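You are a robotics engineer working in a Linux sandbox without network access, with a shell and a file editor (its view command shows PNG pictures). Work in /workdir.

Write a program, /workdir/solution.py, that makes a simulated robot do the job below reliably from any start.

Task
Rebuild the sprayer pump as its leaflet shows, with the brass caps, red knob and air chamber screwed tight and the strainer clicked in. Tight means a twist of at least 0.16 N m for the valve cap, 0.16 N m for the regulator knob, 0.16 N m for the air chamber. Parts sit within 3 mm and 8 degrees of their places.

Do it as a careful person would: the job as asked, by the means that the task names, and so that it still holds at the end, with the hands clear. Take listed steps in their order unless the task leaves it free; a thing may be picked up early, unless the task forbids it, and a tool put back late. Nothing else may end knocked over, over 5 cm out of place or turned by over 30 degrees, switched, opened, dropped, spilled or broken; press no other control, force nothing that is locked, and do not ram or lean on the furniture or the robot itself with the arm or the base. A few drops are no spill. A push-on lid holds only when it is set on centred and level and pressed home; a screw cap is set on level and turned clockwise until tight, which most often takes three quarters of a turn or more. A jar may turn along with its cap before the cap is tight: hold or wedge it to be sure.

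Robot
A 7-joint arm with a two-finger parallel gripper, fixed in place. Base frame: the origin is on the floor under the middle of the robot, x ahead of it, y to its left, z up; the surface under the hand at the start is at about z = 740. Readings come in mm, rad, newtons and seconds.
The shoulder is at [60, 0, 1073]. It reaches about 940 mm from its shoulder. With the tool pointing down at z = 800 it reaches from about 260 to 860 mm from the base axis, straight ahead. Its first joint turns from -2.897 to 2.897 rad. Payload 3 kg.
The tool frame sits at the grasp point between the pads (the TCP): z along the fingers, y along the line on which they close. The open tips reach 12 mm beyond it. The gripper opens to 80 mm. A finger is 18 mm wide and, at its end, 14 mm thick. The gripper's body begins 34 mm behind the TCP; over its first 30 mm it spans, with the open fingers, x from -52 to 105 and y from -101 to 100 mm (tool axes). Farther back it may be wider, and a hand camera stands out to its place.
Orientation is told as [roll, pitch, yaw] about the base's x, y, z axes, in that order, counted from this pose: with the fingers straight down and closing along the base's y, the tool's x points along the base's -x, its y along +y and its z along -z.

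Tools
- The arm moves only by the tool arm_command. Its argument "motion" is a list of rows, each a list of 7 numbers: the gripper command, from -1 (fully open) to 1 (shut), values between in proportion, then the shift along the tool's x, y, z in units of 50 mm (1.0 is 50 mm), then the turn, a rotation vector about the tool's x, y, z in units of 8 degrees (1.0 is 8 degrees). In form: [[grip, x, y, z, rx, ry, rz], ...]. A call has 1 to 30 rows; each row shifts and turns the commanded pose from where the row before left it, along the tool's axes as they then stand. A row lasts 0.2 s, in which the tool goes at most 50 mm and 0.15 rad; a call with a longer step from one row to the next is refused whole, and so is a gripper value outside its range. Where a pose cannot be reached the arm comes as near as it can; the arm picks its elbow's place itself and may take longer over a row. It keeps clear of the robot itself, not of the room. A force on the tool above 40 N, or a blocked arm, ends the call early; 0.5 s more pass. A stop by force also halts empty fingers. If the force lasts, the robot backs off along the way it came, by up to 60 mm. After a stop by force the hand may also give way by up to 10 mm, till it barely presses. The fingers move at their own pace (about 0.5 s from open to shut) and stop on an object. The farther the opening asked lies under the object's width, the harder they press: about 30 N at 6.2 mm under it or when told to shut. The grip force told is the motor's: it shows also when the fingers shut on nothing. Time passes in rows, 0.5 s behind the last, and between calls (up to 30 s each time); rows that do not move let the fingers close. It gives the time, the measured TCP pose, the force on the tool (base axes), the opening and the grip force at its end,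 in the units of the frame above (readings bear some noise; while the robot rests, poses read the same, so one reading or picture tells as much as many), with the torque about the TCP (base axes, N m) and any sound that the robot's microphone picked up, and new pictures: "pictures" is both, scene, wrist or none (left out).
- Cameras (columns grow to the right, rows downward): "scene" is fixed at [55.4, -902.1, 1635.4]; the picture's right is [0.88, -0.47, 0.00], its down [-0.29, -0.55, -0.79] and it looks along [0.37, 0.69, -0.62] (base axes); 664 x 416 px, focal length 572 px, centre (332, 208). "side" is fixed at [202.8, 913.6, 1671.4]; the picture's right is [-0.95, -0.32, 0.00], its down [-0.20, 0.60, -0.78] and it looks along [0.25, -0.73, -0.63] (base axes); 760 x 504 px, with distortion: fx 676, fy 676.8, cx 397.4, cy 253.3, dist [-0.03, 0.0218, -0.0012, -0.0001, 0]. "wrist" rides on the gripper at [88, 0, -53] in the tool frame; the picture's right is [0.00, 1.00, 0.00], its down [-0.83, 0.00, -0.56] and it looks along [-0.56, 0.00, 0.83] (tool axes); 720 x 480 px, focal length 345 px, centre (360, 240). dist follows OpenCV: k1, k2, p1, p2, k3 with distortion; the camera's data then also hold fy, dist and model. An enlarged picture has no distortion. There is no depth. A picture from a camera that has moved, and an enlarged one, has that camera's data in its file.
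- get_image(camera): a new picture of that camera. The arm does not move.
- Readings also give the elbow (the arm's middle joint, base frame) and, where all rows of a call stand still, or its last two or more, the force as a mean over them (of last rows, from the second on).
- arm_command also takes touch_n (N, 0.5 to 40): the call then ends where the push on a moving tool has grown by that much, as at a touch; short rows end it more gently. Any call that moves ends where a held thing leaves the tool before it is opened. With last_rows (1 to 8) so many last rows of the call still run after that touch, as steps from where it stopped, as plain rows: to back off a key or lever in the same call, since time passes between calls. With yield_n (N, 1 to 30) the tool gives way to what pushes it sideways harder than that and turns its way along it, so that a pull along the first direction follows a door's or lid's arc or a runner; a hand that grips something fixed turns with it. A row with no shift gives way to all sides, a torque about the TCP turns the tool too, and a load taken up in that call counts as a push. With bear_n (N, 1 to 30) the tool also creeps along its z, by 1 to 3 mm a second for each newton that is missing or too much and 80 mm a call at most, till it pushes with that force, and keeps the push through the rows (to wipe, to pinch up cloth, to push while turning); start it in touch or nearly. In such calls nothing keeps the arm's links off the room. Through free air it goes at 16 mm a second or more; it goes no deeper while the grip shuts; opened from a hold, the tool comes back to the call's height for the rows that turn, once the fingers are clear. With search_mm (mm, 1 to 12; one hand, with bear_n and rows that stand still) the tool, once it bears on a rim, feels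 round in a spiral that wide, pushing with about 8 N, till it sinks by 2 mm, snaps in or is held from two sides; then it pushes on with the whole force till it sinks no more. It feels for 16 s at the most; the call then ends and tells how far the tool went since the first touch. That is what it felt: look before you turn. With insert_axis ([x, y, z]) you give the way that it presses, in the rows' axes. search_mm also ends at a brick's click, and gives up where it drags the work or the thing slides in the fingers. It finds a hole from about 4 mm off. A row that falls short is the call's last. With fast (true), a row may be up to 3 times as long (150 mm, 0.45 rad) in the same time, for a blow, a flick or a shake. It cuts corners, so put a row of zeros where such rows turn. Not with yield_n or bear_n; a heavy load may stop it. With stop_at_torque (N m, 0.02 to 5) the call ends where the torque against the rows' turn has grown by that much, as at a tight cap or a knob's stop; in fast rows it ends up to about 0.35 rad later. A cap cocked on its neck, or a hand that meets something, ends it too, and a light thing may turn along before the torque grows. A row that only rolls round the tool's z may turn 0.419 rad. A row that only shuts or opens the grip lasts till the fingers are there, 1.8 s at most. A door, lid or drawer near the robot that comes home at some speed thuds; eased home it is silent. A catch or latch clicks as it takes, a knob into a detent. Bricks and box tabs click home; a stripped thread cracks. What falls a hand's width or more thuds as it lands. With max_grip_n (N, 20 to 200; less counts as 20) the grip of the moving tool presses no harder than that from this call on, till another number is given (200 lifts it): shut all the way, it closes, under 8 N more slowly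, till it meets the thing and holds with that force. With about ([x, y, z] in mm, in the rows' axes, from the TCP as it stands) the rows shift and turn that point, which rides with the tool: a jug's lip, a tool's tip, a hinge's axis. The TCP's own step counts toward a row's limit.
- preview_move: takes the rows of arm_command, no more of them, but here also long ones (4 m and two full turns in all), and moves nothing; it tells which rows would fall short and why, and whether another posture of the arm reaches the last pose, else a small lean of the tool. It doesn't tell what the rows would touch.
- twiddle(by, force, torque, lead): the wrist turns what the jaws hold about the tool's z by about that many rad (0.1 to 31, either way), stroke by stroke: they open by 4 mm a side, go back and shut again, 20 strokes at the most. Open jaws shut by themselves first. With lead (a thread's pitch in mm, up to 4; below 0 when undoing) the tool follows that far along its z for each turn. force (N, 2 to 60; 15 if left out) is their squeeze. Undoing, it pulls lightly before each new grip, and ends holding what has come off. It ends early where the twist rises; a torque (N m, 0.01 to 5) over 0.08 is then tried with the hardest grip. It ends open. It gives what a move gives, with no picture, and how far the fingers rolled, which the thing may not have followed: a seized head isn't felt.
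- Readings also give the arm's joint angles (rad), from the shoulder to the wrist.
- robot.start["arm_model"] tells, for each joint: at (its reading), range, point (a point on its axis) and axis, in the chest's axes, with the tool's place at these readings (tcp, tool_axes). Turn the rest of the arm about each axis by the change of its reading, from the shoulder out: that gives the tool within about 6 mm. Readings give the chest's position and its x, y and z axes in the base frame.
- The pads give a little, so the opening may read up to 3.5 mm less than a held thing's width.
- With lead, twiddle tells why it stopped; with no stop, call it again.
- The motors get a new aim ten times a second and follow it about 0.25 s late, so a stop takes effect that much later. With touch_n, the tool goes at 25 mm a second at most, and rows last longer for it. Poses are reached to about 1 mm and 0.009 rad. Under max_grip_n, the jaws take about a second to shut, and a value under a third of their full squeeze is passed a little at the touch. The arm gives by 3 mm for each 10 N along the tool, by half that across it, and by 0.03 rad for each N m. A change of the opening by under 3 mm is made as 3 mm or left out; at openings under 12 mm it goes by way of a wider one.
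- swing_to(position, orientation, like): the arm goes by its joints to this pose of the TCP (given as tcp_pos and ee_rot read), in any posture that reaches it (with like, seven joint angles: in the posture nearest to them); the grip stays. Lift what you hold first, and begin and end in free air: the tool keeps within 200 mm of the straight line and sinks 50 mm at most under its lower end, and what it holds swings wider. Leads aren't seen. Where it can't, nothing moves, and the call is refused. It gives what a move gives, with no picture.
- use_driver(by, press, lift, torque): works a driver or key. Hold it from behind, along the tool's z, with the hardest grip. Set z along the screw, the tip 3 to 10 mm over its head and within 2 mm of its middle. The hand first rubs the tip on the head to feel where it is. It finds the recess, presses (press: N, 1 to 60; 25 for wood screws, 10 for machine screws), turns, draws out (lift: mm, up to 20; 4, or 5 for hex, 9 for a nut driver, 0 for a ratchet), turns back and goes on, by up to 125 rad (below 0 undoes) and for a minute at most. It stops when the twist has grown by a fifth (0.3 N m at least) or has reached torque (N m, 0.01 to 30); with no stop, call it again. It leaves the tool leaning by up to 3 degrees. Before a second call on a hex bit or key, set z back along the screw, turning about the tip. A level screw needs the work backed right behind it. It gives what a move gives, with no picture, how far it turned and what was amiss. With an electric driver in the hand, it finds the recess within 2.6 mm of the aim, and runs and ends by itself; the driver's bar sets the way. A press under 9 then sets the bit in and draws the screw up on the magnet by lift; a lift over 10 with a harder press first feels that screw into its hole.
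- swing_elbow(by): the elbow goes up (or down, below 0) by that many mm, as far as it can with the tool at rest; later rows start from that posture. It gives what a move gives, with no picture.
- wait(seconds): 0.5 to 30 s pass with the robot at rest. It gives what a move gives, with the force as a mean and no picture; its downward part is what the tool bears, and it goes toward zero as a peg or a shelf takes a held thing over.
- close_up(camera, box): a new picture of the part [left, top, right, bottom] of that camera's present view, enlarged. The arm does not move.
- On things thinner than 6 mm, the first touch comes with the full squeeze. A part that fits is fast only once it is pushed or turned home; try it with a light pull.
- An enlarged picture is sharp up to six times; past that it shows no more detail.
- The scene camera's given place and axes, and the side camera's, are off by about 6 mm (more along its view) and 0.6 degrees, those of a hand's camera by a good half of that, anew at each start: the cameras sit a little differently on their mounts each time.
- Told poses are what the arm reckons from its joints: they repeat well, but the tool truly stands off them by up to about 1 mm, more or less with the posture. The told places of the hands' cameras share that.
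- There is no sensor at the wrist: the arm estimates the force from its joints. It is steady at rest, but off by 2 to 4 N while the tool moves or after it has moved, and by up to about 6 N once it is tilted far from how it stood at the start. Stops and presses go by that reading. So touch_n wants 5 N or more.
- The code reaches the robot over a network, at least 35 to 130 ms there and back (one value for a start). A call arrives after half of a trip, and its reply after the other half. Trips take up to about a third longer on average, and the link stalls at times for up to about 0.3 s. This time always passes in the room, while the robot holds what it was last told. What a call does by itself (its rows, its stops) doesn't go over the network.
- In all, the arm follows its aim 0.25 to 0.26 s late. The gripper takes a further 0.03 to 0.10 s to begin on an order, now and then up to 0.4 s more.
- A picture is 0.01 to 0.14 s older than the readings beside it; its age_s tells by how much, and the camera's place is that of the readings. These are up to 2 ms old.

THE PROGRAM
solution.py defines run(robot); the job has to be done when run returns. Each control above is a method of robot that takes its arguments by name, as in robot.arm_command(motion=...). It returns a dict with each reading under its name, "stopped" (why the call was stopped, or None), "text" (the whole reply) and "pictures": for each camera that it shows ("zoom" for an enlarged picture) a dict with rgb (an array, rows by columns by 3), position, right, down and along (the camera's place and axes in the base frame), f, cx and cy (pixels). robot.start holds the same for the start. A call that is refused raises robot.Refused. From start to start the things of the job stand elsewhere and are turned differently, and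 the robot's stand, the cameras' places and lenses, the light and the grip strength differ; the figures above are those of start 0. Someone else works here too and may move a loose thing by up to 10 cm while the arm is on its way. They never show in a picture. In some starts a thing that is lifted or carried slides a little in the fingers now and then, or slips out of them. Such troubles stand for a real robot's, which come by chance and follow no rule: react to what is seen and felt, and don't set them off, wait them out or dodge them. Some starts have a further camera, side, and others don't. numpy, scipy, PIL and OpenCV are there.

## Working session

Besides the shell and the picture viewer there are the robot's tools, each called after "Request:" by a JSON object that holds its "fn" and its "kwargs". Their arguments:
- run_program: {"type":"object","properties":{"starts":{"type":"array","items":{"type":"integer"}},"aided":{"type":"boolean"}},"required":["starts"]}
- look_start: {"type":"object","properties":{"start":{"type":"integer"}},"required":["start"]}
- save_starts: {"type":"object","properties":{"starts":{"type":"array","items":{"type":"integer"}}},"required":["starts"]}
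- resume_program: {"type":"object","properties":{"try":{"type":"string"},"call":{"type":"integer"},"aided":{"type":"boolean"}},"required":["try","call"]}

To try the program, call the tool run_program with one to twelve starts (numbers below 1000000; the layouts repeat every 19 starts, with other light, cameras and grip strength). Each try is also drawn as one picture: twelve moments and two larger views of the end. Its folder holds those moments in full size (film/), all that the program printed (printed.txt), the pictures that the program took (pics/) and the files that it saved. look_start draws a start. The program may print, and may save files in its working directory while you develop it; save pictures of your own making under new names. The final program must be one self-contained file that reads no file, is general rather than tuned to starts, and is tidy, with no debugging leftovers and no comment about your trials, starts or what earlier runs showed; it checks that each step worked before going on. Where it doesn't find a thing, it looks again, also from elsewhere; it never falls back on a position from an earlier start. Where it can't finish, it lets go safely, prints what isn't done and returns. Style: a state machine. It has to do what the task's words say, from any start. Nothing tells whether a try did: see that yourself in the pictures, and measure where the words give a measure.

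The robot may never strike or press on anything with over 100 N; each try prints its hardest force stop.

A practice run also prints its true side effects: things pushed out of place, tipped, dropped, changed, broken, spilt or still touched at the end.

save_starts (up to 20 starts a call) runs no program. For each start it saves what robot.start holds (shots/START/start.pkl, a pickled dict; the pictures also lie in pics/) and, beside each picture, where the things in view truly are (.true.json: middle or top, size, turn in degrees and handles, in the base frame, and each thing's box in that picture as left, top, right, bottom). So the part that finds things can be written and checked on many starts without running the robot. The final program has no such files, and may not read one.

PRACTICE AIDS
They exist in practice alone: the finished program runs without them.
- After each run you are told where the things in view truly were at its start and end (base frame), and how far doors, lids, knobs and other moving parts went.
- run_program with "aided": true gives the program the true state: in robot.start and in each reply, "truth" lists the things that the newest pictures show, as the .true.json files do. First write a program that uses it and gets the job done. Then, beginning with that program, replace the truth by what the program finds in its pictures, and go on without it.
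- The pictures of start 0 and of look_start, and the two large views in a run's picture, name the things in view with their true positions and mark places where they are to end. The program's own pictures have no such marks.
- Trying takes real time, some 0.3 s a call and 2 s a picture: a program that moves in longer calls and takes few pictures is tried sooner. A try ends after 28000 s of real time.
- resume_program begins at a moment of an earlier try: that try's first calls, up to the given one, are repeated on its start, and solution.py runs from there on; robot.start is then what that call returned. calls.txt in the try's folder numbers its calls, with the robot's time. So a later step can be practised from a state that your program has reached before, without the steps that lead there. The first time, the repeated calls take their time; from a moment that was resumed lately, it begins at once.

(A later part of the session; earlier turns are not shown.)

```bash
cd /workdir; cat src/35_parts.py src/50_bench.py src/60_plan.py
```

```text
# ----------------------------------------------------------------------------------- the parts

def drum(radius, low, high, bevel=0.8):
    return (low, radius - bevel), (low + bevel, radius), (high - bevel, radius), (high, radius - bevel)


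def dome(radius, middle, rise, first=0.0):
    return tuple((middle + rise * np.sin(a), radius * np.cos(a)) for a in np.arange(first, 1.51, 0.25))


@dataclass(frozen=True, eq=False)
class Kind:
    """A body of revolution, told from the end that goes into the pump first: its foot."""
    name: str
    count: int
    pieces: tuple           # convex pieces: (colour, profile of (height, radius))
    faces: tuple = ()       # discs on its ends: (colour, height, radius, 1 if they face up, else -1)
    lean: float = 0.0       # how its axis rises when it lies on its side

    @cached_property
    def profile(self):
        return np.concatenate([profile for _, profile in self.pieces])

    @cached_property
    def height(self):
        return self.profile[:, 0].max()

    @cached_property
    def radius(self):
        return self.profile[:, 1].max()


SEAT = Kind("valve seat", 4, (("blue", drum(11.0, 0.0, 9.0)),), (("any", 9.0, 5.5, 1), ("any", 0.0, 5.5, -1)))
# A ball's edge mirrors the table, so it looks a little smaller than its 16 mm.
BALL = Kind("valve ball", 4, (("steel", ((0.0, 0.1), *dome(7.3, 8.0, 7.3, first=-1.5), (16.0, 0.1))),))
CAGE = Kind("valve cage", 3, (("steel", drum(11.0, 0.0, 22.3)),),
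            (("white", 22.3, 10.3, 1), ("dark", 22.4, 4.0, 1), ("white", 0.0, 10.3, -1), ("steel", -0.1, 9.0, -1)))
CAP = Kind("valve cap", 3, (("brass", drum(18.3, 0.0, 22.0)),), (("gleam", 22.0, 17.3, 1),))
PLUNGER = Kind("regulator plunger", 1, (("brass", drum(10.8, 0.0, 10.5)), ("brass", drum(5.9, 9.5, 29.0))),
               (("gleam", 10.5, 10.0, 1), ("gleam", 29.0, 5.0, 1)))
SPRING = Kind("regulator spring", 1, (("steel", drum(10.3, 0.0, 22.0)),), (("hollow", 22.0, 7.5, 1), ("hollow", 0.0, 7.5, -1)))
KNOB = Kind("regulator knob", 1, (("red", drum(18.6, 0.0, 40.0)),))
STRAINER = Kind("strainer", 1, (("mesh", drum(10.7, 0.0, 20.0)), ("green", drum(14.9, 19.3, 29.5)),
                                ("green", drum(6.5, 28.5, 50.3))), lean=0.2)
RING = Kind("sealing ring", 1, (("black", drum(19.9, 0.0, 4.0)),), (("any", 4.0, 15.5, 1),))
CHAMBER = Kind("air chamber", 1, (("steel", drum(20.8, 0.0, 13.5)),
                                  ("yellow", ((12.7, 21.0), (13.7, 21.9)) + dome(21.9, 59.4, 14.7))))
KINDS = (SEAT, BALL, CAGE, CAP, PLUNGER, SPRING, KNOB, STRAINER, RING, CHAMBER)


@dataclass(eq=False)
class Part:
    kind: Kind
    centre: np.ndarray
    axis: np.ndarray        # from its foot to its top
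    match: float = 0.0      # how well it fitted the picture that it was found in, up to 1
    trust: float = 0.0      # the same, weighed by how good a picture of it that was

    @classmethod
    def resting(cls, kind, spot, axis, floor):
        part = cls(kind, np.array(spot, float), np.array(axis, float))
        part.centre[2] += floor - part.bottom
        return part

    def at(self, height):
        """The point of the axis at a height over the foot."""
        return self.centre + self.axis * (height - self.kind.height / 2)

    @property
    def bottom(self):
        heights, radii = self.kind.profile.T
        return self.at(0.0)[2] + np.min(heights * self.axis[2] - radii * np.hypot(*self.axis[:2]))

    @property
    def upright(self):
        return self.axis[2] > 0.9

    @property
    def lying(self):
        return abs(self.axis[2]) < 0.7

    def rings(self, profile, count=32):
        """Points round the axis, for each (height, radius) of a profile."""
        x, y, z = self.axis
        side = unit(np.array([-z, 0.0, x] if abs(z) > 0.7 else [y, -x, 0.0]))
        spokes = circle(count)[:, :2] @ [side, np.cross(self.axis, side)]
        return np.concatenate([self.at(height) + radius * spokes for height, radius in profile])

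    def points(self, count=16):
        return self.rings(self.kind.profile, count)

    def layers(self, eye):
        """The colours and points of its pieces and of the faces turned to an eye, farthest first."""
        eye_height = (eye - self.at(0.0)) @ self.axis
        layers = [((profile[0][0] + profile[-1][0]) / 2, colour, profile) for colour, profile in self.kind.pieces]
        layers += [(height, colour, [(height, radius)]) for colour, height, radius, side in self.kind.faces
                   if (eye_height - height) * side > 0]
        layers.sort(key=lambda layer: -abs(layer[0] - eye_height))
        return [(colour, self.rings(profile, 24)) for _, colour, profile in layers]

    def outline(self, view, spacing=1.0):
        """Points along its outline in a view, their outward normals there and their colours."""
        shells = [self.rings(profile, 48) for _, profile in self.kind.pieces]
        shells = [points[hull(view.project(points))] for points in shells]
        borders = [view.project(points).astype(np.float32) for points in shells]
        found = []
        for (colour, _), loop, border in zip(self.kind.pieces, shells, borders):
            loop = np.vstack([loop, loop[:1]])
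            run = np.r_[0.0, np.cumsum(np.linalg.norm(np.diff(view.project(loop), axis=0), axis=1))]
            stations = np.arange(0.0, run[-1], spacing * view.scale(self.centre))
            points = np.column_stack([np.interp(stations, run, column) for column in loop.T])
            pixels = view.project(points)
            free = [all(other is border or cv2.pointPolygonTest(other, tuple(pixel), False) < 0 for other in borders)
                    for pixel in pixels]
            found.append((points[free], outward(pixels)[free], colour))
        return found


def hull(pixels):
    return cv2.convexHull(pixels.astype(np.float32), returnPoints=False)[:, 0]


def paint(canvas, pixels, value=1):
    """Fills the convex hull of pixels."""
    border = np.clip(pixels[hull(pixels)], -1e6, 1e6)
    cv2.fillConvexPoly(canvas, np.round(border * 16).astype(np.int32), value, shift=4)
    return canvas

class Terrain:
    """The heights of all that stands on the table, widened by a margin."""
    CORNER, SIZE = np.array([-600.0, -800.0]), (1600, 1100)

    def __init__(self, pump, blocks, margin, floor=1.2):
        self.pump = pump
        self.heights = np.full(self.SIZE, floor, np.float32)
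        for block in sorted(blocks, key=lambda b: b.top):
            paint(self.heights, block.points(margin)[:24, :2] - self.CORNER, float(max(block.top + margin, floor)))

    def shortfall(self, points):
        """By how much points must be raised to be clear; 0 or less if they are."""
        local = self.pump.local(points)
        columns, rows = np.round(np.clip(local[:, :2] - self.CORNER, 0, np.subtract(self.SIZE[::-1], 1))).astype(int).T
        return float(np.max(self.heights[rows, columns] - local[:, 2]))


class Bench:
    """What is known of the table: the pump, the parts fitted to it and the loose ones."""

    def __init__(self, pump):
        self.pump, self.leaflet, self.loose, self.fitted = pump, Leaflet(), [], []
        self.refuted = []       # parts that a close look did not find where they seemed to be

    def blocks_of(self, part):
        blocks, axis = [], part.axis @ turn_z(self.pump.heading)
        for _, profile in part.kind.pieces:
            low, high, radius = profile[0][0], profile[-1][0], max(r for _, r in profile)
            middle = self.pump.local(part.at((low + high) / 2))
            top = self.pump.local(part.rings(profile, 16))[:, 2].max()
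            run = np.hypot(*axis[:2]) * (high - low) / 2
            rounding = radius * abs(axis[2])
            blocks.append(Block(middle[:2], (run, radius - rounding), rounding, top, turn=np.arctan2(axis[1], axis[0])))
        return blocks

    def blocks(self, without=()):
        parts = [block for part in self.loose + self.fitted if part not in without for block in self.blocks_of(part)]
        return FIXTURES + OTHER_JOBS + self.leaflet.blocks() + parts

    def terrain(self, margin, without=()):
        return Terrain(self.pump, self.blocks(without), margin)

    def airway(self):
        """The terrain for travel, which also keeps over loose parts that are not where they were seen."""
        return Terrain(self.pump, self.blocks(), margin=12.0, floor=49.0)

    def sight(self, view, opening):
        """A view in which all but the loose parts is accounted for."""
        sight = Sight(view, opening)
        for block in FIXTURES:
            if block.colours:
                sight.ignore(self.pump.place(block.points()), block.colours)
        for part in self.fitted:
            sight.ignore(part.points())
        for points in [self.leaflet.points()] + [block.points() for block in OTHER_JOBS[:2]]:
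            sight.hidden |= sight.covered(self.pump.place(points), 3.0)
        grid = np.stack(np.meshgrid(np.arange(view.width), np.arange(view.height)), axis=-1)
        spots = self.pump.local(view.on_plane(grid, self.pump.origin[2]))[..., :2]
        sight.hidden |= np.any((spots < TABLE_AREA[0]) | (spots > TABLE_AREA[1]), axis=-1)
        return sight

    def floor_at(self, view, pixel, kind, rise):
        """The height of what a part rests on, if its middle is seen at a pixel and lies so far above that."""
        for block in (RING_BAR, RACK, RED_PLATE):
            floor = self.pump.origin[2] + block.top
            if block.holds(self.pump.local(view.on_plane(pixel, floor + rise)), 3.0 if kind is RING else 0.0):
                return floor
        return self.pump.origin[2]

    def update(self, sight):
        """Takes in what a sight shows of the loose parts: they may be new, moved or gone."""
        self.loose = [part for part in self.loose if sight.shown_share(part) < 0.9 or sight.colour_share(part) > 0.25]
        for part in self.loose:
            if sight.shown_share(part) < 0.7:
                sight.ignore(part.points())
        for part in find_parts(sight, self.floor_at):
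            if part.match < 0.48 or sight.shown_share(part) < 0.7:
                continue
            part.trust = part.match * sight.shown_share(part) ** 2 * sight.view.scale(part.centre) ** 0.3
            if any(overlap(part, other) and part.trust < 1.15 * other.trust for other in self.refuted):
                continue
            rivals = [other for other in self.loose if overlap(part, other)]
            if all(part.trust > other.trust or sight.colour_share(other) < 0.5 < sight.shown_share(other) for other in rivals):
                self.swap(rivals, [part])

    def swap(self, old, new=()):
        self.loose = [part for part in self.loose if part not in old] + list(new)

    def stock(self, kind):
        """The loose parts of a kind, as many as there should be, the surest first."""
        wanted = kind.count - sum(part.kind is kind for part in self.fitted)
        return sorted((part for part in self.loose if part.kind is kind), key=lambda part: -part.trust)[:wanted]

    def missing(self):
        return [kind for kind in KINDS
                if len(self.stock(kind)) + sum(part.kind is kind for part in self.fitted) < kind.count]


def overlap(a, b):
    """Whether two parts would stand in each other, so that they must be one thing."""
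    spines = [np.array([part.at(height) for height in np.linspace(0.25, 0.75, 4) * part.kind.height])[:, :2] for part in (a, b)]
    gap = np.linalg.norm(spines[0][:, None] - spines[1], axis=-1).min()
    return gap < 0.6 * sum(min(max(r for _, r in profile) for _, profile in part.kind.pieces) for part in (a, b))

# ------------------------------------------------------------------------------------ planning

# How each kind is held to be fitted: the height of the fingertips over its foot, and its width there.
FIT_HOLD = {SEAT: (4.5, 22.0), BALL: (4.0, 16.0), CAGE: (15.5, 22.0), CAP: (6.0, 36.8), PLUNGER: (14.0, 11.8),
            SPRING: (8.0, 20.6), KNOB: (16.0, 37.0), STRAINER: (31.0, 13.0), RING: (-3.0, 39.8), CHAMBER: (38.0, 43.8)}
# The stretch of each kind, along its axis, by which it is moved about the table.
WAIST = {SEAT: (0.5, 8.5), BALL: (5.5, 10.5), CAGE: (1.0, 21.0), CAP: (1.0, 21.0), PLUNGER: (0.5, 10.0),
         SPRING: (1.0, 21.0), KNOB: (2.0, 38.0), STRAINER: (20.0, 29.0), RING: (0.0, 4.0), CHAMBER: (2.0, 58.0)}
# How far each kind may lean when it is let go and still come to stand.
RIGHTS_ITSELF = {SEAT: 0.8, CAGE: 0.45, CAP: 0.6, PLUNGER: 0.4, SPRING: 0.45, KNOB: 0.35, STRAINER: 0.08, CHAMBER: 0.08}
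MARGINS = (7.0, 4.5, 2.5, 1.0)
HAND_BODY = np.vstack([lattice((-32.0, -102.0, -100.0), (32.0, 102.0, -34.0), 13.0),
                       lattice((-25.0, -32.0, -40.0), (25.0, 25.0, 4.0), 12.0) @ CAMERA_AXES.T + CAMERA_AT,
                       lattice((32.0, -15.0, -110.0), (80.0, 15.0, -68.0), 15.0),
                       lattice((-52.0, -40.0, -110.0), (-32.0, 40.0, -44.0), 13.0)])


@lru_cache(maxsize=64)
def hand_points(opening):
    """Points all over the hand, in the tool's frame."""
    finger = np.vstack([lattice((-9.0, 0.0, -5.0), (9.0, 14.0, TIP), 4.7)] + [
        lattice((-10.0, 0.0, z), (10.0, 14.0 + (-5.0 - z) * 0.68, z), 6.0) for z in (-11.0, -18.0, -26.0)])
    finger = finger + (0.0, opening / 2, 0.0)
    return np.vstack([finger, finger * (1.0, -1.0, 1.0), HAND_BODY])


def placed(points, pose):
    return pose[:3] + points @ tool_axes(*pose[3:]).T


def in_hand(part, pos, axes):
    """A part's place in the tool's frame."""
    return replace(part, centre=(part.centre - pos) @ axes, axis=part.axis @ axes)


def in_room(held, pos, axes):
    return replace(held, centre=pos + axes @ held.centre, axis=axes @ held.axis)


def yaws_round(point, step=np.radians(10.0)):
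    """All yaws, the most comfortable at a point first."""
    turns = np.arange(-np.pi, np.pi, step) + YAW_MIDDLE
    return bearing(point) + turns[np.argsort(abs(turns))]


class Purpose(Enum):
    FIT = auto()        # the part goes straight to the pump
    STAND = auto()      # it is stood up on the table
    SHIFT = auto()      # it is put where it is easier to get at


@dataclass
class Grasp:
    purpose: Purpose
    pose: np.ndarray
    span: float         # the part's width between the pads
    merit: float
    opening: float      # between the fingers as they go down round the part


class Planner:
    """Finds grasps, places and ways on which the arm touches nothing."""

    def __init__(self, kinematics, bench):
        self.kinematics, self.bench = kinematics, bench

    def reaches(self, pose, terrain):
        """The joint angles for a pose, if there are any that keep the wrist and forearm clear."""
        joints = self.kinematics.solve(pose)
        return joints if joints is not None and terrain.shortfall(self.kinematics.links(joints)) <= 0 else None

    def best(self, grasps, terrains, accept=lambda grasp: True):
        """The best of some grasps, by merit and by the room round the open fingers."""
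        rated = []
        for grasp in grasps:
            if self.kinematics.too_far(grasp.pose):
                continue
            for margin, terrain in zip(MARGINS, terrains):
                opening = min(round(grasp.opening + 2.0 * np.clip(margin + 1.0, 2.5, 6.0)), 80)
                if terrain.shortfall(placed(hand_points(opening), grasp.pose)) <= 0:
                    rated.append(replace(grasp, merit=grasp.merit + 3.0 * np.log(margin), opening=opening))
                    break
        for grasp in sorted(rated, key=lambda g: -g.merit)[:250]:
            if self.reaches(grasp.pose, terrains[1]) is not None and accept(grasp):
                return grasp
        return None

    def grasp(self, part, near_yaw=None, shift_only=False, without=()):
        """The best way to pick a part up, or None."""
        terrains = [self.bench.terrain(margin, [part, *without]) for margin in MARGINS]

        def comfort(yaw):
            return -0.4 * abs(yaw - bearing(part.centre)) + (near_yaw is not None and abs(yaw - near_yaw) < 0.12)

        grasp = None
        if part.upright and not shift_only:
            tips, span = FIT_HOLD[part.kind]
            pos = part.at(tips + TIP)
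            if self.kinematics.solve(make_pose(pos + 10.0 * level(bearing(pos)), bearing(pos))) is not None:
                grasp = self.best([Grasp(Purpose.FIT, make_pose(pos, yaw), span, comfort(yaw), span) for yaw in yaws_round(pos)], terrains)
        elif not shift_only:
            grasp = self.best(self.slanted(part, Purpose.STAND, comfort), terrains, lambda g: self.can_stand(part, g))
        return grasp or self.best(self.slanted(part, Purpose.SHIFT, comfort), terrains)

    def blockers(self, part):
        """The loose parts that must go before a part can be picked up, the nearest first."""
        others = sorted((other for other in self.bench.loose if other is not part), key=lambda o: apart(o.centre, part.centre))
        for other in others[:5]:
            if self.grasp(part, without=[other]) is not None:
                return [other]
        grasp = self.grasp(part, without=others)
        if grasp is None:
            return []
        points = np.vstack([placed(hand_points(grasp.opening), grasp.pose), self.kinematics.links(self.kinematics.solve(grasp.pose))])
        return [other for other in others if Terrain(self.bench.pump, self.bench.blocks_of(other), MARGINS[1]).shortfall(points) > 0]

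    def slanted(self, part, purpose, comfort):
        """Grasps at any slant that take a part by its waist or, to shift a lying one, by its ends."""
        kind, (low, high) = part.kind, WAIST[part.kind]
        waist = np.array([part.at(height) for height in np.linspace(low, high, 29)])
        spots = [part.at(low + share * (high - low)) for share in ((0.5, 0.8) if high - low < 30.0 else (0.1, 0.4, 0.6, 0.8, 0.95))]
        along = np.arctan2(part.axis[1], part.axis[0])
        if part.upright:
            holds = [(yaw, waist, spots, 2.0 * kind.radius, 0.0, 0.0) for yaw in yaws_round(part.centre, np.radians(10.0))]
        else:
            skews = (0.0,) if purpose is Purpose.STAND else (0.0, -0.2, 0.2, -0.4, 0.4)
            holds = [(along + turn + skew, waist, spots, 2.0 * kind.radius,
                      2.0 * kind.radius * (1.0 / np.cos(skew) - 1.0) + 18.0 * np.tan(abs(skew)), 5.0 * abs(skew))
                     for turn in (0.0, np.pi) for skew in skews]
            if purpose is Purpose.SHIFT:
                core = part.centre + np.outer(np.linspace(-4.0, 4.0, 9), UP)
                holds += [(along + turn, core, [part.centre, part.centre + 3.0 * UP], kind.height, 0.0, 3.0) for turn in (-np.pi / 2, np.pi / 2)]
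        floor, points, grasps = part.bottom, part.points(), []
        middle = bearing(part.centre) + YAW_MIDDLE
        for yaw, line, spots, span, slack, cost in holds:
            yaw, length = middle + wrap(yaw - middle), np.linalg.norm(line[-1] - line[0])
            for pitch in np.arange(-5, 12) * 0.1:
                axes = tool_axes(yaw, pitch)
                for spot, (across, depth) in product(spots, ((0.0, 1.0), (0.0, 7.0), (-5.0 * np.sign(pitch), 8.5), (3.0 * np.sign(pitch), 9.5))):
                    pos = spot - axes @ (across, 0.0, depth)
                    pos[2] = max(pos[2], floor + 2.0 + TIP * np.cos(pitch) + 9.0 * abs(np.sin(pitch)))
                    x, _, z = ((line - pos) @ axes).T
                    covered = np.mean((abs(x) < 8.5) & (z > -5.0) & (z < TIP - 1.0)) * length
                    if covered >= 3.5 and np.min((points - pos) @ axes[:, 2]) > -30.0:
                        merit = comfort(yaw) - cost + 0.3 * min(covered, 12.0) - 0.06 * depth - 0.05 * apart(spot, part.centre)
                        merit -= max(2.0 * pitch, -6.0 * pitch) * (purpose is Purpose.SHIFT)
                        grasps.append(Grasp(purpose, make_pose(pos, yaw, pitch), span, merit, span + slack))
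        return grasps

    def standing_pitches(self, held):
        """The pitches at which a held part would come to stand, the surest first."""
        exact = np.arctan2(held.axis[0], -held.axis[2])
        return [exact - np.sign(exact) * lean for lean in np.arange(0.0, RIGHTS_ITSELF[held.kind] + 0.01, 0.08)]

    def can_stand(self, part, grasp):
        held = in_hand(part, grasp.pose[:3], tool_axes(*grasp.pose[3:]))
        for pitch in self.standing_pitches(held):
            pose = self.resting_pose(held, np.zeros(3), 0.0, pitch)
            if -0.7 < pitch < 1.25 and placed(hand_points(80), pose)[:, 2].min() > self.bench.pump.origin[2] + 3.0:
                return True
        return False

    def resting_pose(self, held, spot, yaw, pitch):
        """The pose in which a held part rests on the table at a spot."""
        part = in_room(held, np.zeros(3), tool_axes(yaw, pitch))
        return make_pose(at_height(spot - part.centre, self.bench.pump.origin[2] - part.bottom + 0.3), yaw, pitch)

    def put_down(self, held, purpose, now):
        """The pose in which to let a held part go, at a clear spot within easy reach."""
        pump = self.bench.pump
        room, clear = self.bench.terrain(32.0), self.bench.terrain(5.0)
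        spots = [pump.place((x, y, 0.0)) for x in np.arange(-310.0, 0.0, 25.0) for y in np.arange(-380.0, 381.0, 25.0)]
        spots = [spot for spot in spots if 430.0 < np.hypot(*spot[:2]) < 690.0
                 and room.shortfall(spot + UP * 33.0 + np.vstack([circle(12) * held.kind.radius, np.zeros(3)])) <= 0]
        spots.sort(key=lambda spot: apart(spot, now) + 0.7 * apart(spot, pump.origin))
        pitches = self.standing_pitches(held) if purpose is Purpose.STAND else [now[4]]
        points = np.vstack([hand_points(round(2.0 * held.kind.radius + 14.0))])
        for pitch in pitches:
            for spot in spots[:60]:
                for yaw in sorted(yaws_round(spot, np.radians(20.0)), key=lambda y: abs(y - bearing(spot) - now[3] + bearing(now))):
                    pose = self.resting_pose(held, spot, yaw, pitch)
                    part = in_room(held, pose[:3], tool_axes(yaw, pitch))
                    if (clear.shortfall(placed(points, pose)) <= 0 and self.reaches(pose, clear) is not None
                            and self.leads_on(part, purpose) and self.route(now, pose, 2.0 * held.kind.radius, held)):
                        return pose
        raise Trouble("there is no room to put the part down")

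    def leads_on(self, part, purpose):
        if purpose is Purpose.STAND or part.upright:
            return True
        grasp = self.grasp(part)
        return grasp is not None and grasp.purpose is Purpose.STAND

    def stance(self, held, foot, span, near_yaw):
        """The best upright pose that brings a held part's foot to a place on the pump."""
        pump = self.bench.pump
        blocks = [block for block in self.bench.blocks() if apart(block.middle, pump.local(foot)) > 5.0]
        stances = [Grasp(Purpose.FIT, make_pose(foot - tool_axes(yaw) @ held.at(0.0), yaw), span,
                         -0.4 * abs(yaw - near_yaw) - 0.3 * abs(yaw - bearing(foot)), span) for yaw in yaws_round(foot)]
        stance = self.best(stances, [Terrain(pump, blocks, margin) for margin in MARGINS])
        if stance is None:
            raise Trouble("there is no room for the hand at the port")
        return stance.pose

    def look_pose(self, spot, yaw, opening, height):
        """A pose from which the hand camera looks down on a spot, as nearly from above as it can."""
        terrain = self.bench.airway()
        back = -level(bearing(spot))
        stances = [(yaw, 0.3), (yaw, 0.6), (bearing(spot), 0.3), (bearing(spot) + np.pi, 0.6), (bearing(spot), 0.0)]
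        for aside, rise, (yaw, pitch) in product((0.0, 45.0, 90.0, 140.0), (0.0, 50.0, 100.0), stances):
            eye = spot + back * aside + UP * (height + rise)
            pose = camera_pose(eye, yaw, pitch)
            x, y, z = (spot - eye) @ tool_axes(yaw, pitch) @ CAMERA_AXES
            if (abs(x) < 0.6 * z and -0.42 * z < y < 0.05 * z and not self.kinematics.too_far(pose - (*back * 12.0, 0, 0))
                    and terrain.shortfall(placed(hand_points(round(opening)), pose)) <= 0 and self.reaches(pose, terrain) is not None):
                return pose
        raise Trouble("there is no place to look from")

    def route(self, start, goal, opening, held=None):
        """Poses that lead from start up, across and down to goal, as low as is safe; or None."""
        terrain = self.bench.airway()
        points = hand_points(round(opening))
        points = points if held is None else np.vstack([points, held.points()])

        def drawn_in(pose):
            return pose - (*level(bearing(pose)) * max(np.hypot(*pose[:2]) - 600.0, 0.0), 0.0, 0.0)

        def upright(pose):
            return make_pose(drawn_in(pose)[:3], pose[3])

        best = None
        for via in ([], [drawn_in(start)], [drawn_in(goal)], [drawn_in(start), drawn_in(goal)],
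                    [upright(start), upright(goal)], [drawn_in(start), upright(start), upright(goal), drawn_in(goal)]):
            poses = self.skim([start, *via, goal], points, terrain)
            if poses is not None:
                rise = max(pose[2] for pose in poses) - max(start[2], goal[2], poses[0][2], poses[-1][2])
                if best is None or rise < best[0]:
                    best = (rise, poses)
                if rise < 70.0:
                    break
        return None if best is None else best[1]

    def skim(self, waypoints, points, terrain):
        """Poses along waypoints, each raised till it clears the terrain; None if one is out of reach."""
        poses = [waypoints[0]]
        for a, b in zip(waypoints, waypoints[1:]):
            count = int(np.ceil(max(apart(a, b) / 14.0, np.hypot(*(b - a)[3:]) / 0.066, 1.0)))
            poses += [a + (b - a) * (i + 1) / count for i in range(count)]
        poses = np.array(poses)
        joints, needs = self.kinematics.solve(poses[0]), []
        for pose, turn in zip(poses, np.gradient(poses[:, 3] - bearing(poses.T))):
            pose = raised(pose, max(terrain.shortfall(placed(points, pose)), 0.0))
            joints = self.kinematics.solve(pose, joints)
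            if joints is None or (joints[5] < 0.25 and abs(pose[4]) > 0.05 and abs(turn) > 0.015):
                return None             # a slanted tool that turns on a straight wrist would flip it
            needs.append(pose[2] + max(terrain.shortfall(self.kinematics.links(joints)), 0.0))
        steps = abs(np.subtract.outer(np.arange(len(poses)), np.arange(len(poses))))
        poses[:, 2] = np.max(np.array(needs) - 9.0 * np.maximum(steps - 2, 0), axis=1)
        return [*poses[:-1:2], poses[-1]]
```

```bash
cd /workdir; cat src/40_pump.py src/45_station.py | cut -c1-170
```

```text
# ------------------------------------------------------------------------------------ the pump

# The pump's frame: origin on the table under its middle, x from the valve row to the back row.
PORTS = {"valve 1": (-34.0, 64.0, 47.0), "valve 2": (-34.0, 0.0, 47.0), "valve 3": (-34.0, -64.0, 47.0),
         "regulator": (34.0, 72.0, 55.0), "chamber": (34.0, 0.0, 47.0), "inlet": (34.0, -72.0, 47.0)}
BORE_FLOOR, BORE_RADIUS, RIM_RADIUS, DRAIN_RADIUS, NECK_RADIUS = 22.2, 12.0, 13.0, 4.3, 15.0
PLATE = (61.0, 111.0, 6.0)              # half length, half width, height


@dataclass
class Pump:
    origin: np.ndarray
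    heading: float

    def place(self, local):
        return self.origin + np.asarray(local, float) @ turn_z(self.heading).T

    def local(self, point):
        return (point - self.origin) @ turn_z(self.heading)

    def rim(self, port):
        return self.place(PORTS[port])


def spot_pump(view):
    """The best match of a red plate with six brass necks in a picture: (score, Pump)."""
    cell, half = 4.0, 34
    red, blue, _ = view.tints()
    xs, ys = np.arange(100.0, 1100.0, cell), np.arange(-900.0, 900.0, cell)
    ground = np.stack(np.meshgrid(xs, ys, [0.0], indexing="ij"), axis=-1)[:, :, 0]

    def from_above(mask, height):
        pixels = view.project(ground + UP * (TABLE_Z + height))
        return sample(mask.astype(np.float32), pixels) * view.shows(pixels)

    reds = from_above((red > 0.6) & (blue > -0.5), PLATE[2])
    brass = from_above((blue < -0.6) & (red < 0.75), 42.0)
    span = np.arange(-half, half + 1) * cell
    patch = np.stack(np.meshgrid(span, span, [0.0], indexing="ij"), axis=-1)[:, :, 0]
    best = (0.0, None)
    for heading in np.radians(np.arange(-180, 180, 4)):
        x, y, _ = np.moveaxis(patch @ turn_z(heading), -1, 0)
        port = np.min([np.hypot(x - px, y - py) for px, py, _ in PORTS.values()], axis=0)
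        edge = np.maximum(abs(x) - PLATE[0], abs(y) - PLATE[1])
        scores = []
        for image, inside, around in ((brass, port < 14, (port > 22) & (edge < 0)),
                                      (reds, (edge < 0) & (edge > -12), (edge < -24) | ((edge > 6) & (edge < 18)))):
            kernel = inside / inside.sum() - around / around.sum()
            scores.append(np.maximum(cv2.filter2D(image, -1, kernel.astype(np.float32)), 0.0))
        facing = np.cos(np.arctan2(ground[..., 1], ground[..., 0]) - heading) > 0
        score = np.sqrt(scores[0] * scores[1]) * facing
        i, j = np.unravel_index(score.argmax(), score.shape)
        if score[i, j] > best[0]:
            best = (float(score[i, j]), Pump(ground[i, j] + UP * TABLE_Z, heading))
    return best


def drain_holes(view, pump):
    """Pairs of a port's name and the pixel of the dark hole in its floor."""
    _, blue, light = view.tints()
    size = DRAIN_RADIUS * view.scale(pump.origin)
    brass = cv2.blur((blue < -0.4).astype(np.float32), (int(4 * size), int(4 * size)))
    dark = (blue > -0.35) & (light < np.median(light) - 0.35)
    _, _, stats, middles = cv2.connectedComponentsWithStats(dark.astype(np.uint8))
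    pairs = []
    for (_, _, w, h, area), middle in zip(stats[1:], middles[1:]):
        if 1.3 < area / size ** 2 < 5.5 and max(w, h) < 3.2 * size and sample(brass, middle[None])[0] > 0.5:
            spot = view.on_plane(middle, pump.origin[2] + BORE_FLOOR)
            pairs += [(port, middle) for port in PORTS if apart(pump.rim(port), spot) < 25.0]
    return pairs


def port_edges(view, pump, reach, drains):
    """Points of the ports' rims and floor holes (pump's frame), their pixels and the normals there."""
    grey = cv2.GaussianBlur(view.rgb[..., :2].mean(axis=2), (0, 0), 0.7)
    scale, found = view.scale(pump.origin), []
    for x, y, top in PORTS.values():
        for height, radius in [(top, RIM_RADIUS)] + [(BORE_FLOOR, DRAIN_RADIUS)] * drains:
            local = np.array([x, y, height]) + radius * circle(40)
            points = pump.place(local)
            pixels = view.project(points)
            normals, is_rim = outward(pixels), height == top
            seen, strength = probe(grey, pixels, normals, reach * scale, 0.4 * scale, ridge=is_rim)
            good = view.shows(pixels, 8.0) & (strength > 4.0)
            if not is_rim:
                rim = pump.place((x, y, top))
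                good &= np.linalg.norm(view.on_plane(pixels, rim[2]) - rim, axis=1) < BORE_RADIUS - 1.0
            found.append((local[good], seen[good], normals[good] / scale))
    return [np.concatenate(column) for column in zip(*found)]


def calibrate(views, pump):
    """Fits the pump's pose and the hand camera's mount to views of the empty ports.

    Gives the pump, the mount and the share of the edge points that agree with them.
    """
    def unpack(values):
        for view in views:
            view.remount(values[:6])
        return Pump(values[6:9], values[9])

    def fit(values, misses, spread):
        def residuals(v):
            priors = np.r_[v[:3] / 4.0, v[3:6] / 0.007, (v[8] - TABLE_Z) / 1.0]
            return np.concatenate(misses(unpack(v)) + [priors * spread])
        return least_squares(residuals, values, loss="soft_l1", f_scale=spread,
                             x_scale=[1, 1, 1, 0.003, 0.003, 0.003, 1, 1, 1, 0.01])

    holes = [(view, port, pixel) for view in views for port, pixel in drain_holes(view, pump)]
    if len({port for _, port, _ in holes}) < 4 or len({id(view) for view, _, _ in holes}) < 3:
        raise Trouble("the ports' floors are not to be seen")
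    result = fit(np.r_[np.zeros(6), pump.origin, pump.heading], lambda p: [
        (view.project(p.place((*PORTS[port][:2], BORE_FLOOR))) - pixel) / view.scale(p.origin)
        for view, port, pixel in holes], 0.5)
    for reach in (2.5, 1.5, 1.0, 1.0):
        pump = unpack(result.x)
        edges = [port_edges(view, pump, reach, drains=True) for view in views]
        result = fit(result.x, lambda p: [np.sum((view.project(p.place(local)) - seen) * normals, axis=1)
                                          for view, (local, seen, normals) in zip(views, edges)], 0.2)
    return unpack(result.x), result.x[:6], float(np.mean(abs(result.fun) < 0.3))


# --------------------------------------------------------------------------------- the station

@dataclass
class Block:
    """An upright prism with rounded corners that stands on the table; in the pump's frame."""
    middle: tuple
    half: tuple             # half length and width, without the rounding
    rounding: float
    top: float
    colours: tuple = ()     # the colours of parts that cannot be told from it
    turn: float = 0.0

    def points(self, margin=0.0):
        ring = circle(24) @ turn_z(np.pi / 24)
        ring = np.sign(ring) * (*self.half, 0.0) + ring * (self.rounding + margin)
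        ring = ring @ turn_z(self.turn).T + (*self.middle, 0.0)
        return np.vstack([ring, ring + UP * self.top])

    def holds(self, spot, margin=0.0):
        return np.all(abs((spot[:2] - self.middle) @ turn_z(self.turn)[:2, :2]) < np.add(self.half, margin))


GREYS = ("steel", "white", "dark", "black", "mesh", "gleam", "hollow")
METALS = GREYS + ("brass", "yellow")
COLOURS = METALS + ("blue", "green", "red")
RED_PLATE = Block((0.0, 0.0), PLATE[:2], 0.0, PLATE[2], ("red",))
RING_BAR = Block((16.0, -175.0), (22.0, 8.5), 0.0, 15.0)
RACK = Block((-15.0, 237.0), (13.0, 88.0), 0.0, 12.0)
FIXTURES = [RED_PLATE, RING_BAR, RACK,
            Block((16.0, -175.0), (22.0, 22.0), 0.0, 4.0),              # the foot of the ring's stand
            Block((0.0, 0.0), (45.0, 85.0), 4.0, 28.0, METALS),         # the pump's body
            Block((-34.0, -103.0), (1.0, 15.0), 8.0, 26.0, METALS)]     # its outlet
FIXTURES += [Block((x, y), (0.0, 0.0), 6.0, 10.0, GREYS) for x in (-52.0, 52.0) for y in (-101.0, 101.0)]
FIXTURES += [Block((x, y), (0.0, 0.0), radius, top, METALS) for x, y, rim in PORTS.values()
             for radius, top in ((20.0, 36.0), (NECK_RADIUS + 0.5, rim))]
TABLE_AREA = ((-385.0, -560.0), (370.0, 438.0))
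OTHER_JOBS = [Block((10.0, -660.0), (105.0, 205.0), 0.0, 35.0, COLOURS), Block((270.0, -700.0), (120.0, 215.0), 0.0, 270.0, COLOURS),
              Block((0.0, 700.0), (400.0, 220.0), 0.0, 50.0), Block((0.0, 850.0), (400.0, 220.0), 0.0, 150.0),
              Block((270.0, 780.0), (120.0, 215.0), 0.0, 270.0), Block((875.0, 0.0), (500.0, 2000.0), 0.0, 2000.0)]


@dataclass
class Leaflet:
    """The leaning leaflet and its prop; in the pump's frame."""
    foot: tuple = (162.0, 0.0, 0.0)     # the middle of its lower edge
    turn: float = 0.0
    SLOPE, LENGTH, HALF_WIDTH, DEPTH = 1.035, 305.0, 215.0, 200.0
    RISE = np.array([np.cos(SLOPE), 0.0, np.sin(SLOPE)])

    def place(self, points):
        return np.asarray(points) @ turn_z(self.turn).T + self.foot

    def points(self):
        return self.place([corner + (0.0, side * self.HALF_WIDTH, 0.0) for side in (1, -1)
                           for corner in (np.zeros(3), self.RISE * self.LENGTH, level(0.0) * self.DEPTH)])

    def blocks(self):
        steps = np.arange(2.0, self.DEPTH, 4.0)
        tops = np.minimum((steps + 2.0) * np.tan(self.SLOPE), self.LENGTH * self.RISE[2])
        return [Block(self.place((x, 0.0, 0.0))[:2], (2.0, self.HALF_WIDTH), 0.0, top, turn=self.turn)
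                for x, top in zip(steps, tops)]

    @classmethod
    def find(cls, sights, pump):
        """The place at which its edges best part paper from wood."""
        edge = [((0.0, y, 0.0), cls.RISE, -level(0.0)) for y in np.arange(-190.0, 191.0, 20.0)]
        edge += [(cls.RISE * up + (0.0, side * cls.HALF_WIDTH, 0.0), (0.0, -side, 0.0), (0.0, side, 0.0))
                 for up in np.arange(10.0, 150.0, 12.0) for side in (1.0, -1.0)]
        points, inward, outside = np.moveaxis(np.array(edge), 1, 0)
        papers = [cv2.GaussianBlur(sight.like["steel"], (0, 0), 2.0) for sight in sights]

        def contrast(leaflet):
            total = 0.0
            for sight, paper in zip(sights, papers):
                on, off = (sight.view.project(pump.place(leaflet.place(points + 4.0 * way))) for way in (inward, outside))
                total += np.sum((sample(paper, on) - sample(paper, off))[sight.decides(on, "steel")])
            return total

        best = cls()
        for step, counts in ((6.0, (4, 8, 3)), (2.0, (2, 2, 2))):
            steps = np.stack(np.meshgrid(*(np.arange(-n, n + 1) * step for n in counts)), axis=-1).reshape(-1, 3)
            best = max((cls(np.add(best.foot, (x, y, 0.0)), best.turn + turn / 250.0) for x, y, turn in steps), key=contrast)
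        return best


def finger_shells(opening):
    """The corners of the fingers' convex pieces, in the tool's frame."""
    pad = corners((-9.0, 0.0, -6.0), (9.0, 14.0, TIP))
    link = np.vstack([corners((-9.0, 1.0, -5.0), (9.0, 15.0, -6.0)), corners((-11.0, 0.0, -24.0), (11.0, 28.0, -42.0))])
    return [(shell + (0.0, opening / 2, 0.0)) * (1.0, side, 1.0) for shell in (pad, link) for side in (1.0, -1.0)]


# ------------------------------------------------------------------------------- finding parts

def ramp(values, low, high):
    return np.clip(2.0 * (values - low) / (high - low) - 1.0, -1.0, 1.0)


def local_mean(image, weights, size):
    """The weighted mean of an image over about size pixels round each pixel."""
    shape = image.shape[::-1]
    small = [cv2.resize(layer.astype(np.float32), (shape[0] // 8, shape[1] // 8), interpolation=cv2.INTER_AREA)
             for layer in (image * weights, weights)]
    total, share = (cv2.GaussianBlur(layer, (0, 0), size / 8.0) + 0.01 * layer.mean() for layer in small)
    return cv2.resize(total / share, shape)


def likeness(view):
    """For each colour how much each pixel looks like it, from -1 to 1, judged against the wood near it."""
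    red, blue, light = view.tints()
    warmth, yellowness = red - blue, -blue - 1.15 * red
    size = 25.0 * view.scale(view.on_plane(np.array([view.width, view.height]) / 2, TABLE_Z))
    wood = (abs(yellowness) < 0.08) & (abs(warmth - 0.47) < 0.13)
    if wood.mean() > 0.03:
        wood_warmth, light = local_mean(warmth, wood, size), light - local_mean(light, wood, size)
    else:
        wood_warmth, light = 0.5, light - np.median(light)
    every = np.minimum.reduce
    like = {"steel": every([ramp(warmth, wood_warmth - 0.02, wood_warmth - 0.17), ramp(warmth, -0.2, -0.05),
                            ramp(yellowness, 0.3, 0.15)]),
            "blue": every([ramp(blue, -0.1, 0.16), ramp(red, 0.3, 0.0)]),
            "green": every([ramp(red, -0.02, -0.35), ramp(blue, 0.05, -0.15)]),
            "red": every([ramp(red, 0.36, 0.7), ramp(blue, -0.9, -0.5)]),
            "brass": every([ramp(yellowness, 0.12, 0.36), ramp(yellowness, 1.3, 1.0), ramp(red, -0.2, -0.08)]),
            "yellow": every([ramp(yellowness, 0.4, 0.9), ramp(red, -0.2, -0.08)])}
    like["white"] = every([like["steel"], ramp(light, 0.1, 0.5)])
    like["dark"] = every([like["steel"], ramp(light, 0.5, 0.1)])
    like["black"] = every([like["steel"], ramp(light, 0.0, -0.3)])
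    like["hollow"] = np.minimum(ramp(light, 0.8, 0.4), 0.8)
    like["mesh"] = np.maximum(like["steel"], like["green"])
    like["gleam"] = np.maximum(like["brass"], np.minimum(ramp(light, 0.4, 0.7), ramp(red, 0.3, 0.15)))
    return like


class Sight:
    """A view, what its pixels look like, and where other things leave that undecided (likeness 0)."""

    def __init__(self, view, opening):
        self.view, self.like = view, likeness(view)
        self.hidden = np.zeros((view.height, view.width), bool)
        self.vague = {colour: self.hidden.copy() for colour in COLOURS}
        axes = view.told @ CAMERA_AXES.T
        tcp = view.picture["position"] - axes @ CAMERA_AT
        for shell in finger_shells(opening):
            self.hidden |= self.covered(tcp + shell @ axes.T, 0.7 if shell[:, 2].max() > 0 else 3.0)

    def covered(self, points, margin=0.0):
        """The pixels that a convex thing covers, with a margin in mm."""
        depths = (points - self.view.eye) @ self.view.axes[:, 2] - 5.0
        front, back = points[depths > 0], points[depths <= 0]
        if not len(front):
            return np.zeros_like(self.hidden)
        shares = depths[depths > 0][:, None] / (depths[depths > 0][:, None] - depths[depths <= 0])
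        cuts = front[:, None] + shares[..., None] * (back - front[:, None])
        mask = paint(np.zeros(self.hidden.shape, np.uint8), self.view.project(np.vstack([front, *cuts])))
        size = 2 * int(round(min(margin * self.view.scale(points.mean(axis=0)), 20.0))) + 1
        return cv2.dilate(mask, np.ones((size, size), np.uint8)) > 0

    def ignore(self, points, colours=COLOURS, margin=1.5):
        mask = self.covered(points, margin)
        for colour in colours:
            self.vague[colour] |= mask

    def evidence(self, colour):
        return np.where(self.hidden | (self.vague[colour] & (self.like[colour] > -0.5)), 0.0, self.like[colour])

    def decides(self, pixels, colour):
        columns, rows = np.round(np.clip(pixels, 0, (self.view.width - 1, self.view.height - 1))).astype(int).T
        return self.view.shows(pixels) & ~self.hidden[rows, columns] & ~self.vague[colour][rows, columns]

    def face_of(self, part):
        """Pixels spread over a part's picture, for each of its pieces with its colour."""
        return [(colour, self.view.project(part.rings([(h, r * share) for h, r in profile[1:-1] for share in (0.75, 0.9)], 12)))
                for colour, profile in part.kind.pieces]

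    def shown_share(self, part):
        return float(np.mean(np.concatenate([self.decides(pixels, colour) for colour, pixels in self.face_of(part)])))

    def colour_share(self, part):
        """The share of a part's picture that has the part's colour."""
        return float(np.mean(np.concatenate([sample(self.like["gleam" if colour == "brass" else colour], pixels) > -0.3
                                             for colour, pixels in self.face_of(part)])))


def resting_axes(kind):
    """The ways in which a kind can come to rest, each with a weight for how likely that is."""
    if kind in (BALL, RING):
        return [(UP, 1.0)]
    turns = 12 if kind in (SEAT, SPRING, CAGE, CAP, KNOB) else 24
    weight = 1.0 if kind in (STRAINER, CHAMBER) else 0.7
    lying = [(level(turn * np.pi / 12) * np.cos(kind.lean) + UP * np.sin(kind.lean), weight) for turn in range(turns)]
    return [(UP, 1.0)] + lying


def explain_blob(sight, evidence, box, floor_at):
    """The parts that best account for the colours in a box of a view, best first."""
    view, (left, top, width, height) = sight.view, box
    middle = np.array([left + width / 2, top + height / 2])
    shrink = min(1.0, 1.2 / view.scale(view.on_plane(middle, TABLE_Z)))
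    density = (shrink * view.scale(view.on_plane(middle, TABLE_Z))) ** 2
    size = (np.array([width, height]) * shrink + 70 * np.sqrt(density)).astype(int)
    offset = size / 2 - middle * shrink
    warp = np.column_stack([np.eye(2) * shrink, offset])
    inside = np.zeros(size[::-1], bool)
    low, high = (np.array([left, top]) * shrink + offset).astype(int), (size / 2 + np.array([width, height]) * shrink / 2).astype(int)
    inside[low[1] - 2:high[1] + 3, low[0] - 2:high[0] + 3] = True
    maps = {colour: cv2.warpAffine(image, warp, tuple(map(int, size))) for colour, image in evidence.items()}
    maps = {colour: np.where(inside, image, np.minimum(image, 0.0)) for colour, image in maps.items()}

    guesses = []
    for kind in KINDS:
        main = max(kind.pieces, key=lambda piece: max(r for _, r in piece[1]))[0]
        shown = maps[main] if main != "brass" else maps["gleam"]
        if np.sum(shown > 0) / density < 0.5 * kind.radius ** 2:
            continue
        for axis, weight in resting_axes(kind):
            part = Part.resting(kind, view.on_plane(middle, TABLE_Z + kind.radius), axis, TABLE_Z)
            layers = [(colour, view.project(points) * shrink) for colour, points in part.layers(view.eye)]
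            every = np.vstack([pixels for _, pixels in layers])
            corner = every.min(axis=0)
            labels = np.zeros((every.max(axis=0) - corner + 2).astype(int)[::-1], np.uint8)
            if np.any(np.array(labels.shape[::-1]) >= size):
                continue
            for colour, pixels in layers:
                paint(labels, pixels - corner, 99 if colour == "any" else COLOURS.index(colour) + 1)
            masks = {COLOURS[label - 1]: (labels == label).astype(np.float32) for label in np.unique(labels) if 0 < label < 99}
            weight *= 1.2 if "dark" in masks else 1.0
            guesses.append((part, weight, masks, labels > 0, view.project(part.centre) * shrink - corner))

    found = []
    while guesses and len(found) < 6:
        leaders, alive = {}, []
        for guess in guesses:
            part, weight, masks, cover, anchor = guess
            scores = sum(cv2.matchTemplate(maps[colour], mask, cv2.TM_CCORR) for colour, mask in masks.items())
            _, score, _, place = cv2.minMaxLoc(scores)
            match = score / sum(mask.sum() for mask in masks.values())
            if match > 0.3:
                alive.append(guess)
                entry = (weight * match ** 1.5 * cover.sum(), match, place, guess)
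                leaders[part.kind, part.upright] = max(leaders.get((part.kind, part.upright), entry), entry, key=lambda e: e[0])
        guesses, finalists = alive, []
        for score, match, place, (part, _, _, cover, anchor) in sorted(leaders.values(), key=lambda e: -e[0])[:3]:
            pixel, rise = (place + anchor - offset) / shrink, part.centre[2] - TABLE_Z
            part = replace(part, centre=view.on_plane(pixel, floor_at(view, pixel, part.kind, rise) + rise))
            part, agree = fit_resting(part, [sight])
            finalists.append((score * (0.3 + agree), replace(part, match=float(np.sqrt(match * agree))), place, cover))
        if not finalists:
            break
        _, part, (x, y), cover = max(finalists, key=lambda entry: entry[0])
        found.append(part)
        taken = np.zeros(inside.shape, np.uint8)
        taken[y:y + cover.shape[0], x:x + cover.shape[1]] = cover
        rim = cv2.dilate(taken, np.ones((3, 3), np.uint8)) > 0
        maps = {colour: np.where(rim, np.where(taken, -0.4, 0.0), image).astype(np.float32) for colour, image in maps.items()}
    return found


def find_parts(sight, floor_at):
    """All parts that a sight shows."""
    evidence = {colour: sight.evidence(colour).astype(np.float32) for colour in COLOURS}
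    coloured = (np.max([evidence[colour] for colour in COLOURS if colour != "hollow"], axis=0) > 0.2).astype(np.uint8)
    count, _, stats, middles = cv2.connectedComponentsWithStats(cv2.morphologyEx(coloured, cv2.MORPH_CLOSE, np.ones((3, 3))))
    found, view = [], sight.view
    for box, middle in zip(stats[1:count], middles[1:count]):
        scale = view.scale(view.on_plane(middle, TABLE_Z))
        if scale > 0.5 and box[4] / scale ** 2 > 60.0 and max(box[2:4]) / scale < 250.0:
            found += explain_blob(sight, evidence, box[:4], floor_at)
    return found


def fit_outline(part, sights, shifts, turns=(), reaches=(3.0, 1.5, 1.0), spread=4.0):
    """Moves a part along shifts and about turns till its outline lies on the edges in the sights.

    Gives the moved part and the share of the outline to be seen that agrees with it.
    """
    total = np.zeros(len(shifts) + len(turns))
    agree = 0.0
    for reach in reaches:
        slopes, misses, looked = [], [], 0
        for sight in sights:
            view = sight.view
            scale = view.scale(part.centre)
            for points, normals, colour in part.outline(view):
                pixels = view.project(points)
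                image = sight.like["gleam" if colour == "brass" else colour]
                seen, strength = probe(-image, pixels, normals, max(reach * scale, 1.5), max(0.25 * scale, 0.7))
                clear = sight.decides(pixels + normals * 0.5 * scale, colour)
                good = clear & (strength > 0.08)
                looked += clear.sum()
                moves = [*shifts, *(np.cross(turn, points - part.centre) / 20.0 for turn in turns)]
                slopes.append(np.column_stack([np.sum((view.project(points + 0.1 * move) - pixels) * normals, axis=1)
                                               for move in moves])[good] / (0.1 * scale))
                misses.append(np.sum((seen - pixels) * normals, axis=1)[good] / scale)
        slopes, misses = np.vstack(slopes), np.concatenate(misses)
        slopes = np.column_stack([slopes, np.ones(len(slopes))])    # blur makes an outline swell or shrink
        prior = np.diag([1.0 / spread ** 2] * len(total) + [max(0.5, 0.5 * scale ** 2)])
        step = np.zeros(len(total) + 1)
        for _ in range(8):
            weights = 1.0 / (1.0 + ((misses - slopes @ step) / (0.3 * reach)) ** 2)
            step = np.linalg.solve((slopes.T * weights) @ slopes + prior,
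                                   (slopes.T * weights) @ misses - prior @ np.r_[total, 0.0])
        total += step[:-1]
        agree = np.sum(abs(misses - slopes @ step) < max(0.5, 1.5 / scale)) / max(looked, 20)
        turn = Rotation.from_rotvec(step[len(shifts):-1] @ np.reshape(turns, (-1, 3)) / 20.0)
        part = replace(part, centre=part.centre + step[:len(shifts)] @ shifts, axis=turn.apply(part.axis))
    return part, float(agree)


def fit_resting(part, sights):
    return fit_outline(part, sights, np.eye(3)[:2], [UP] if part.lying else [])
```

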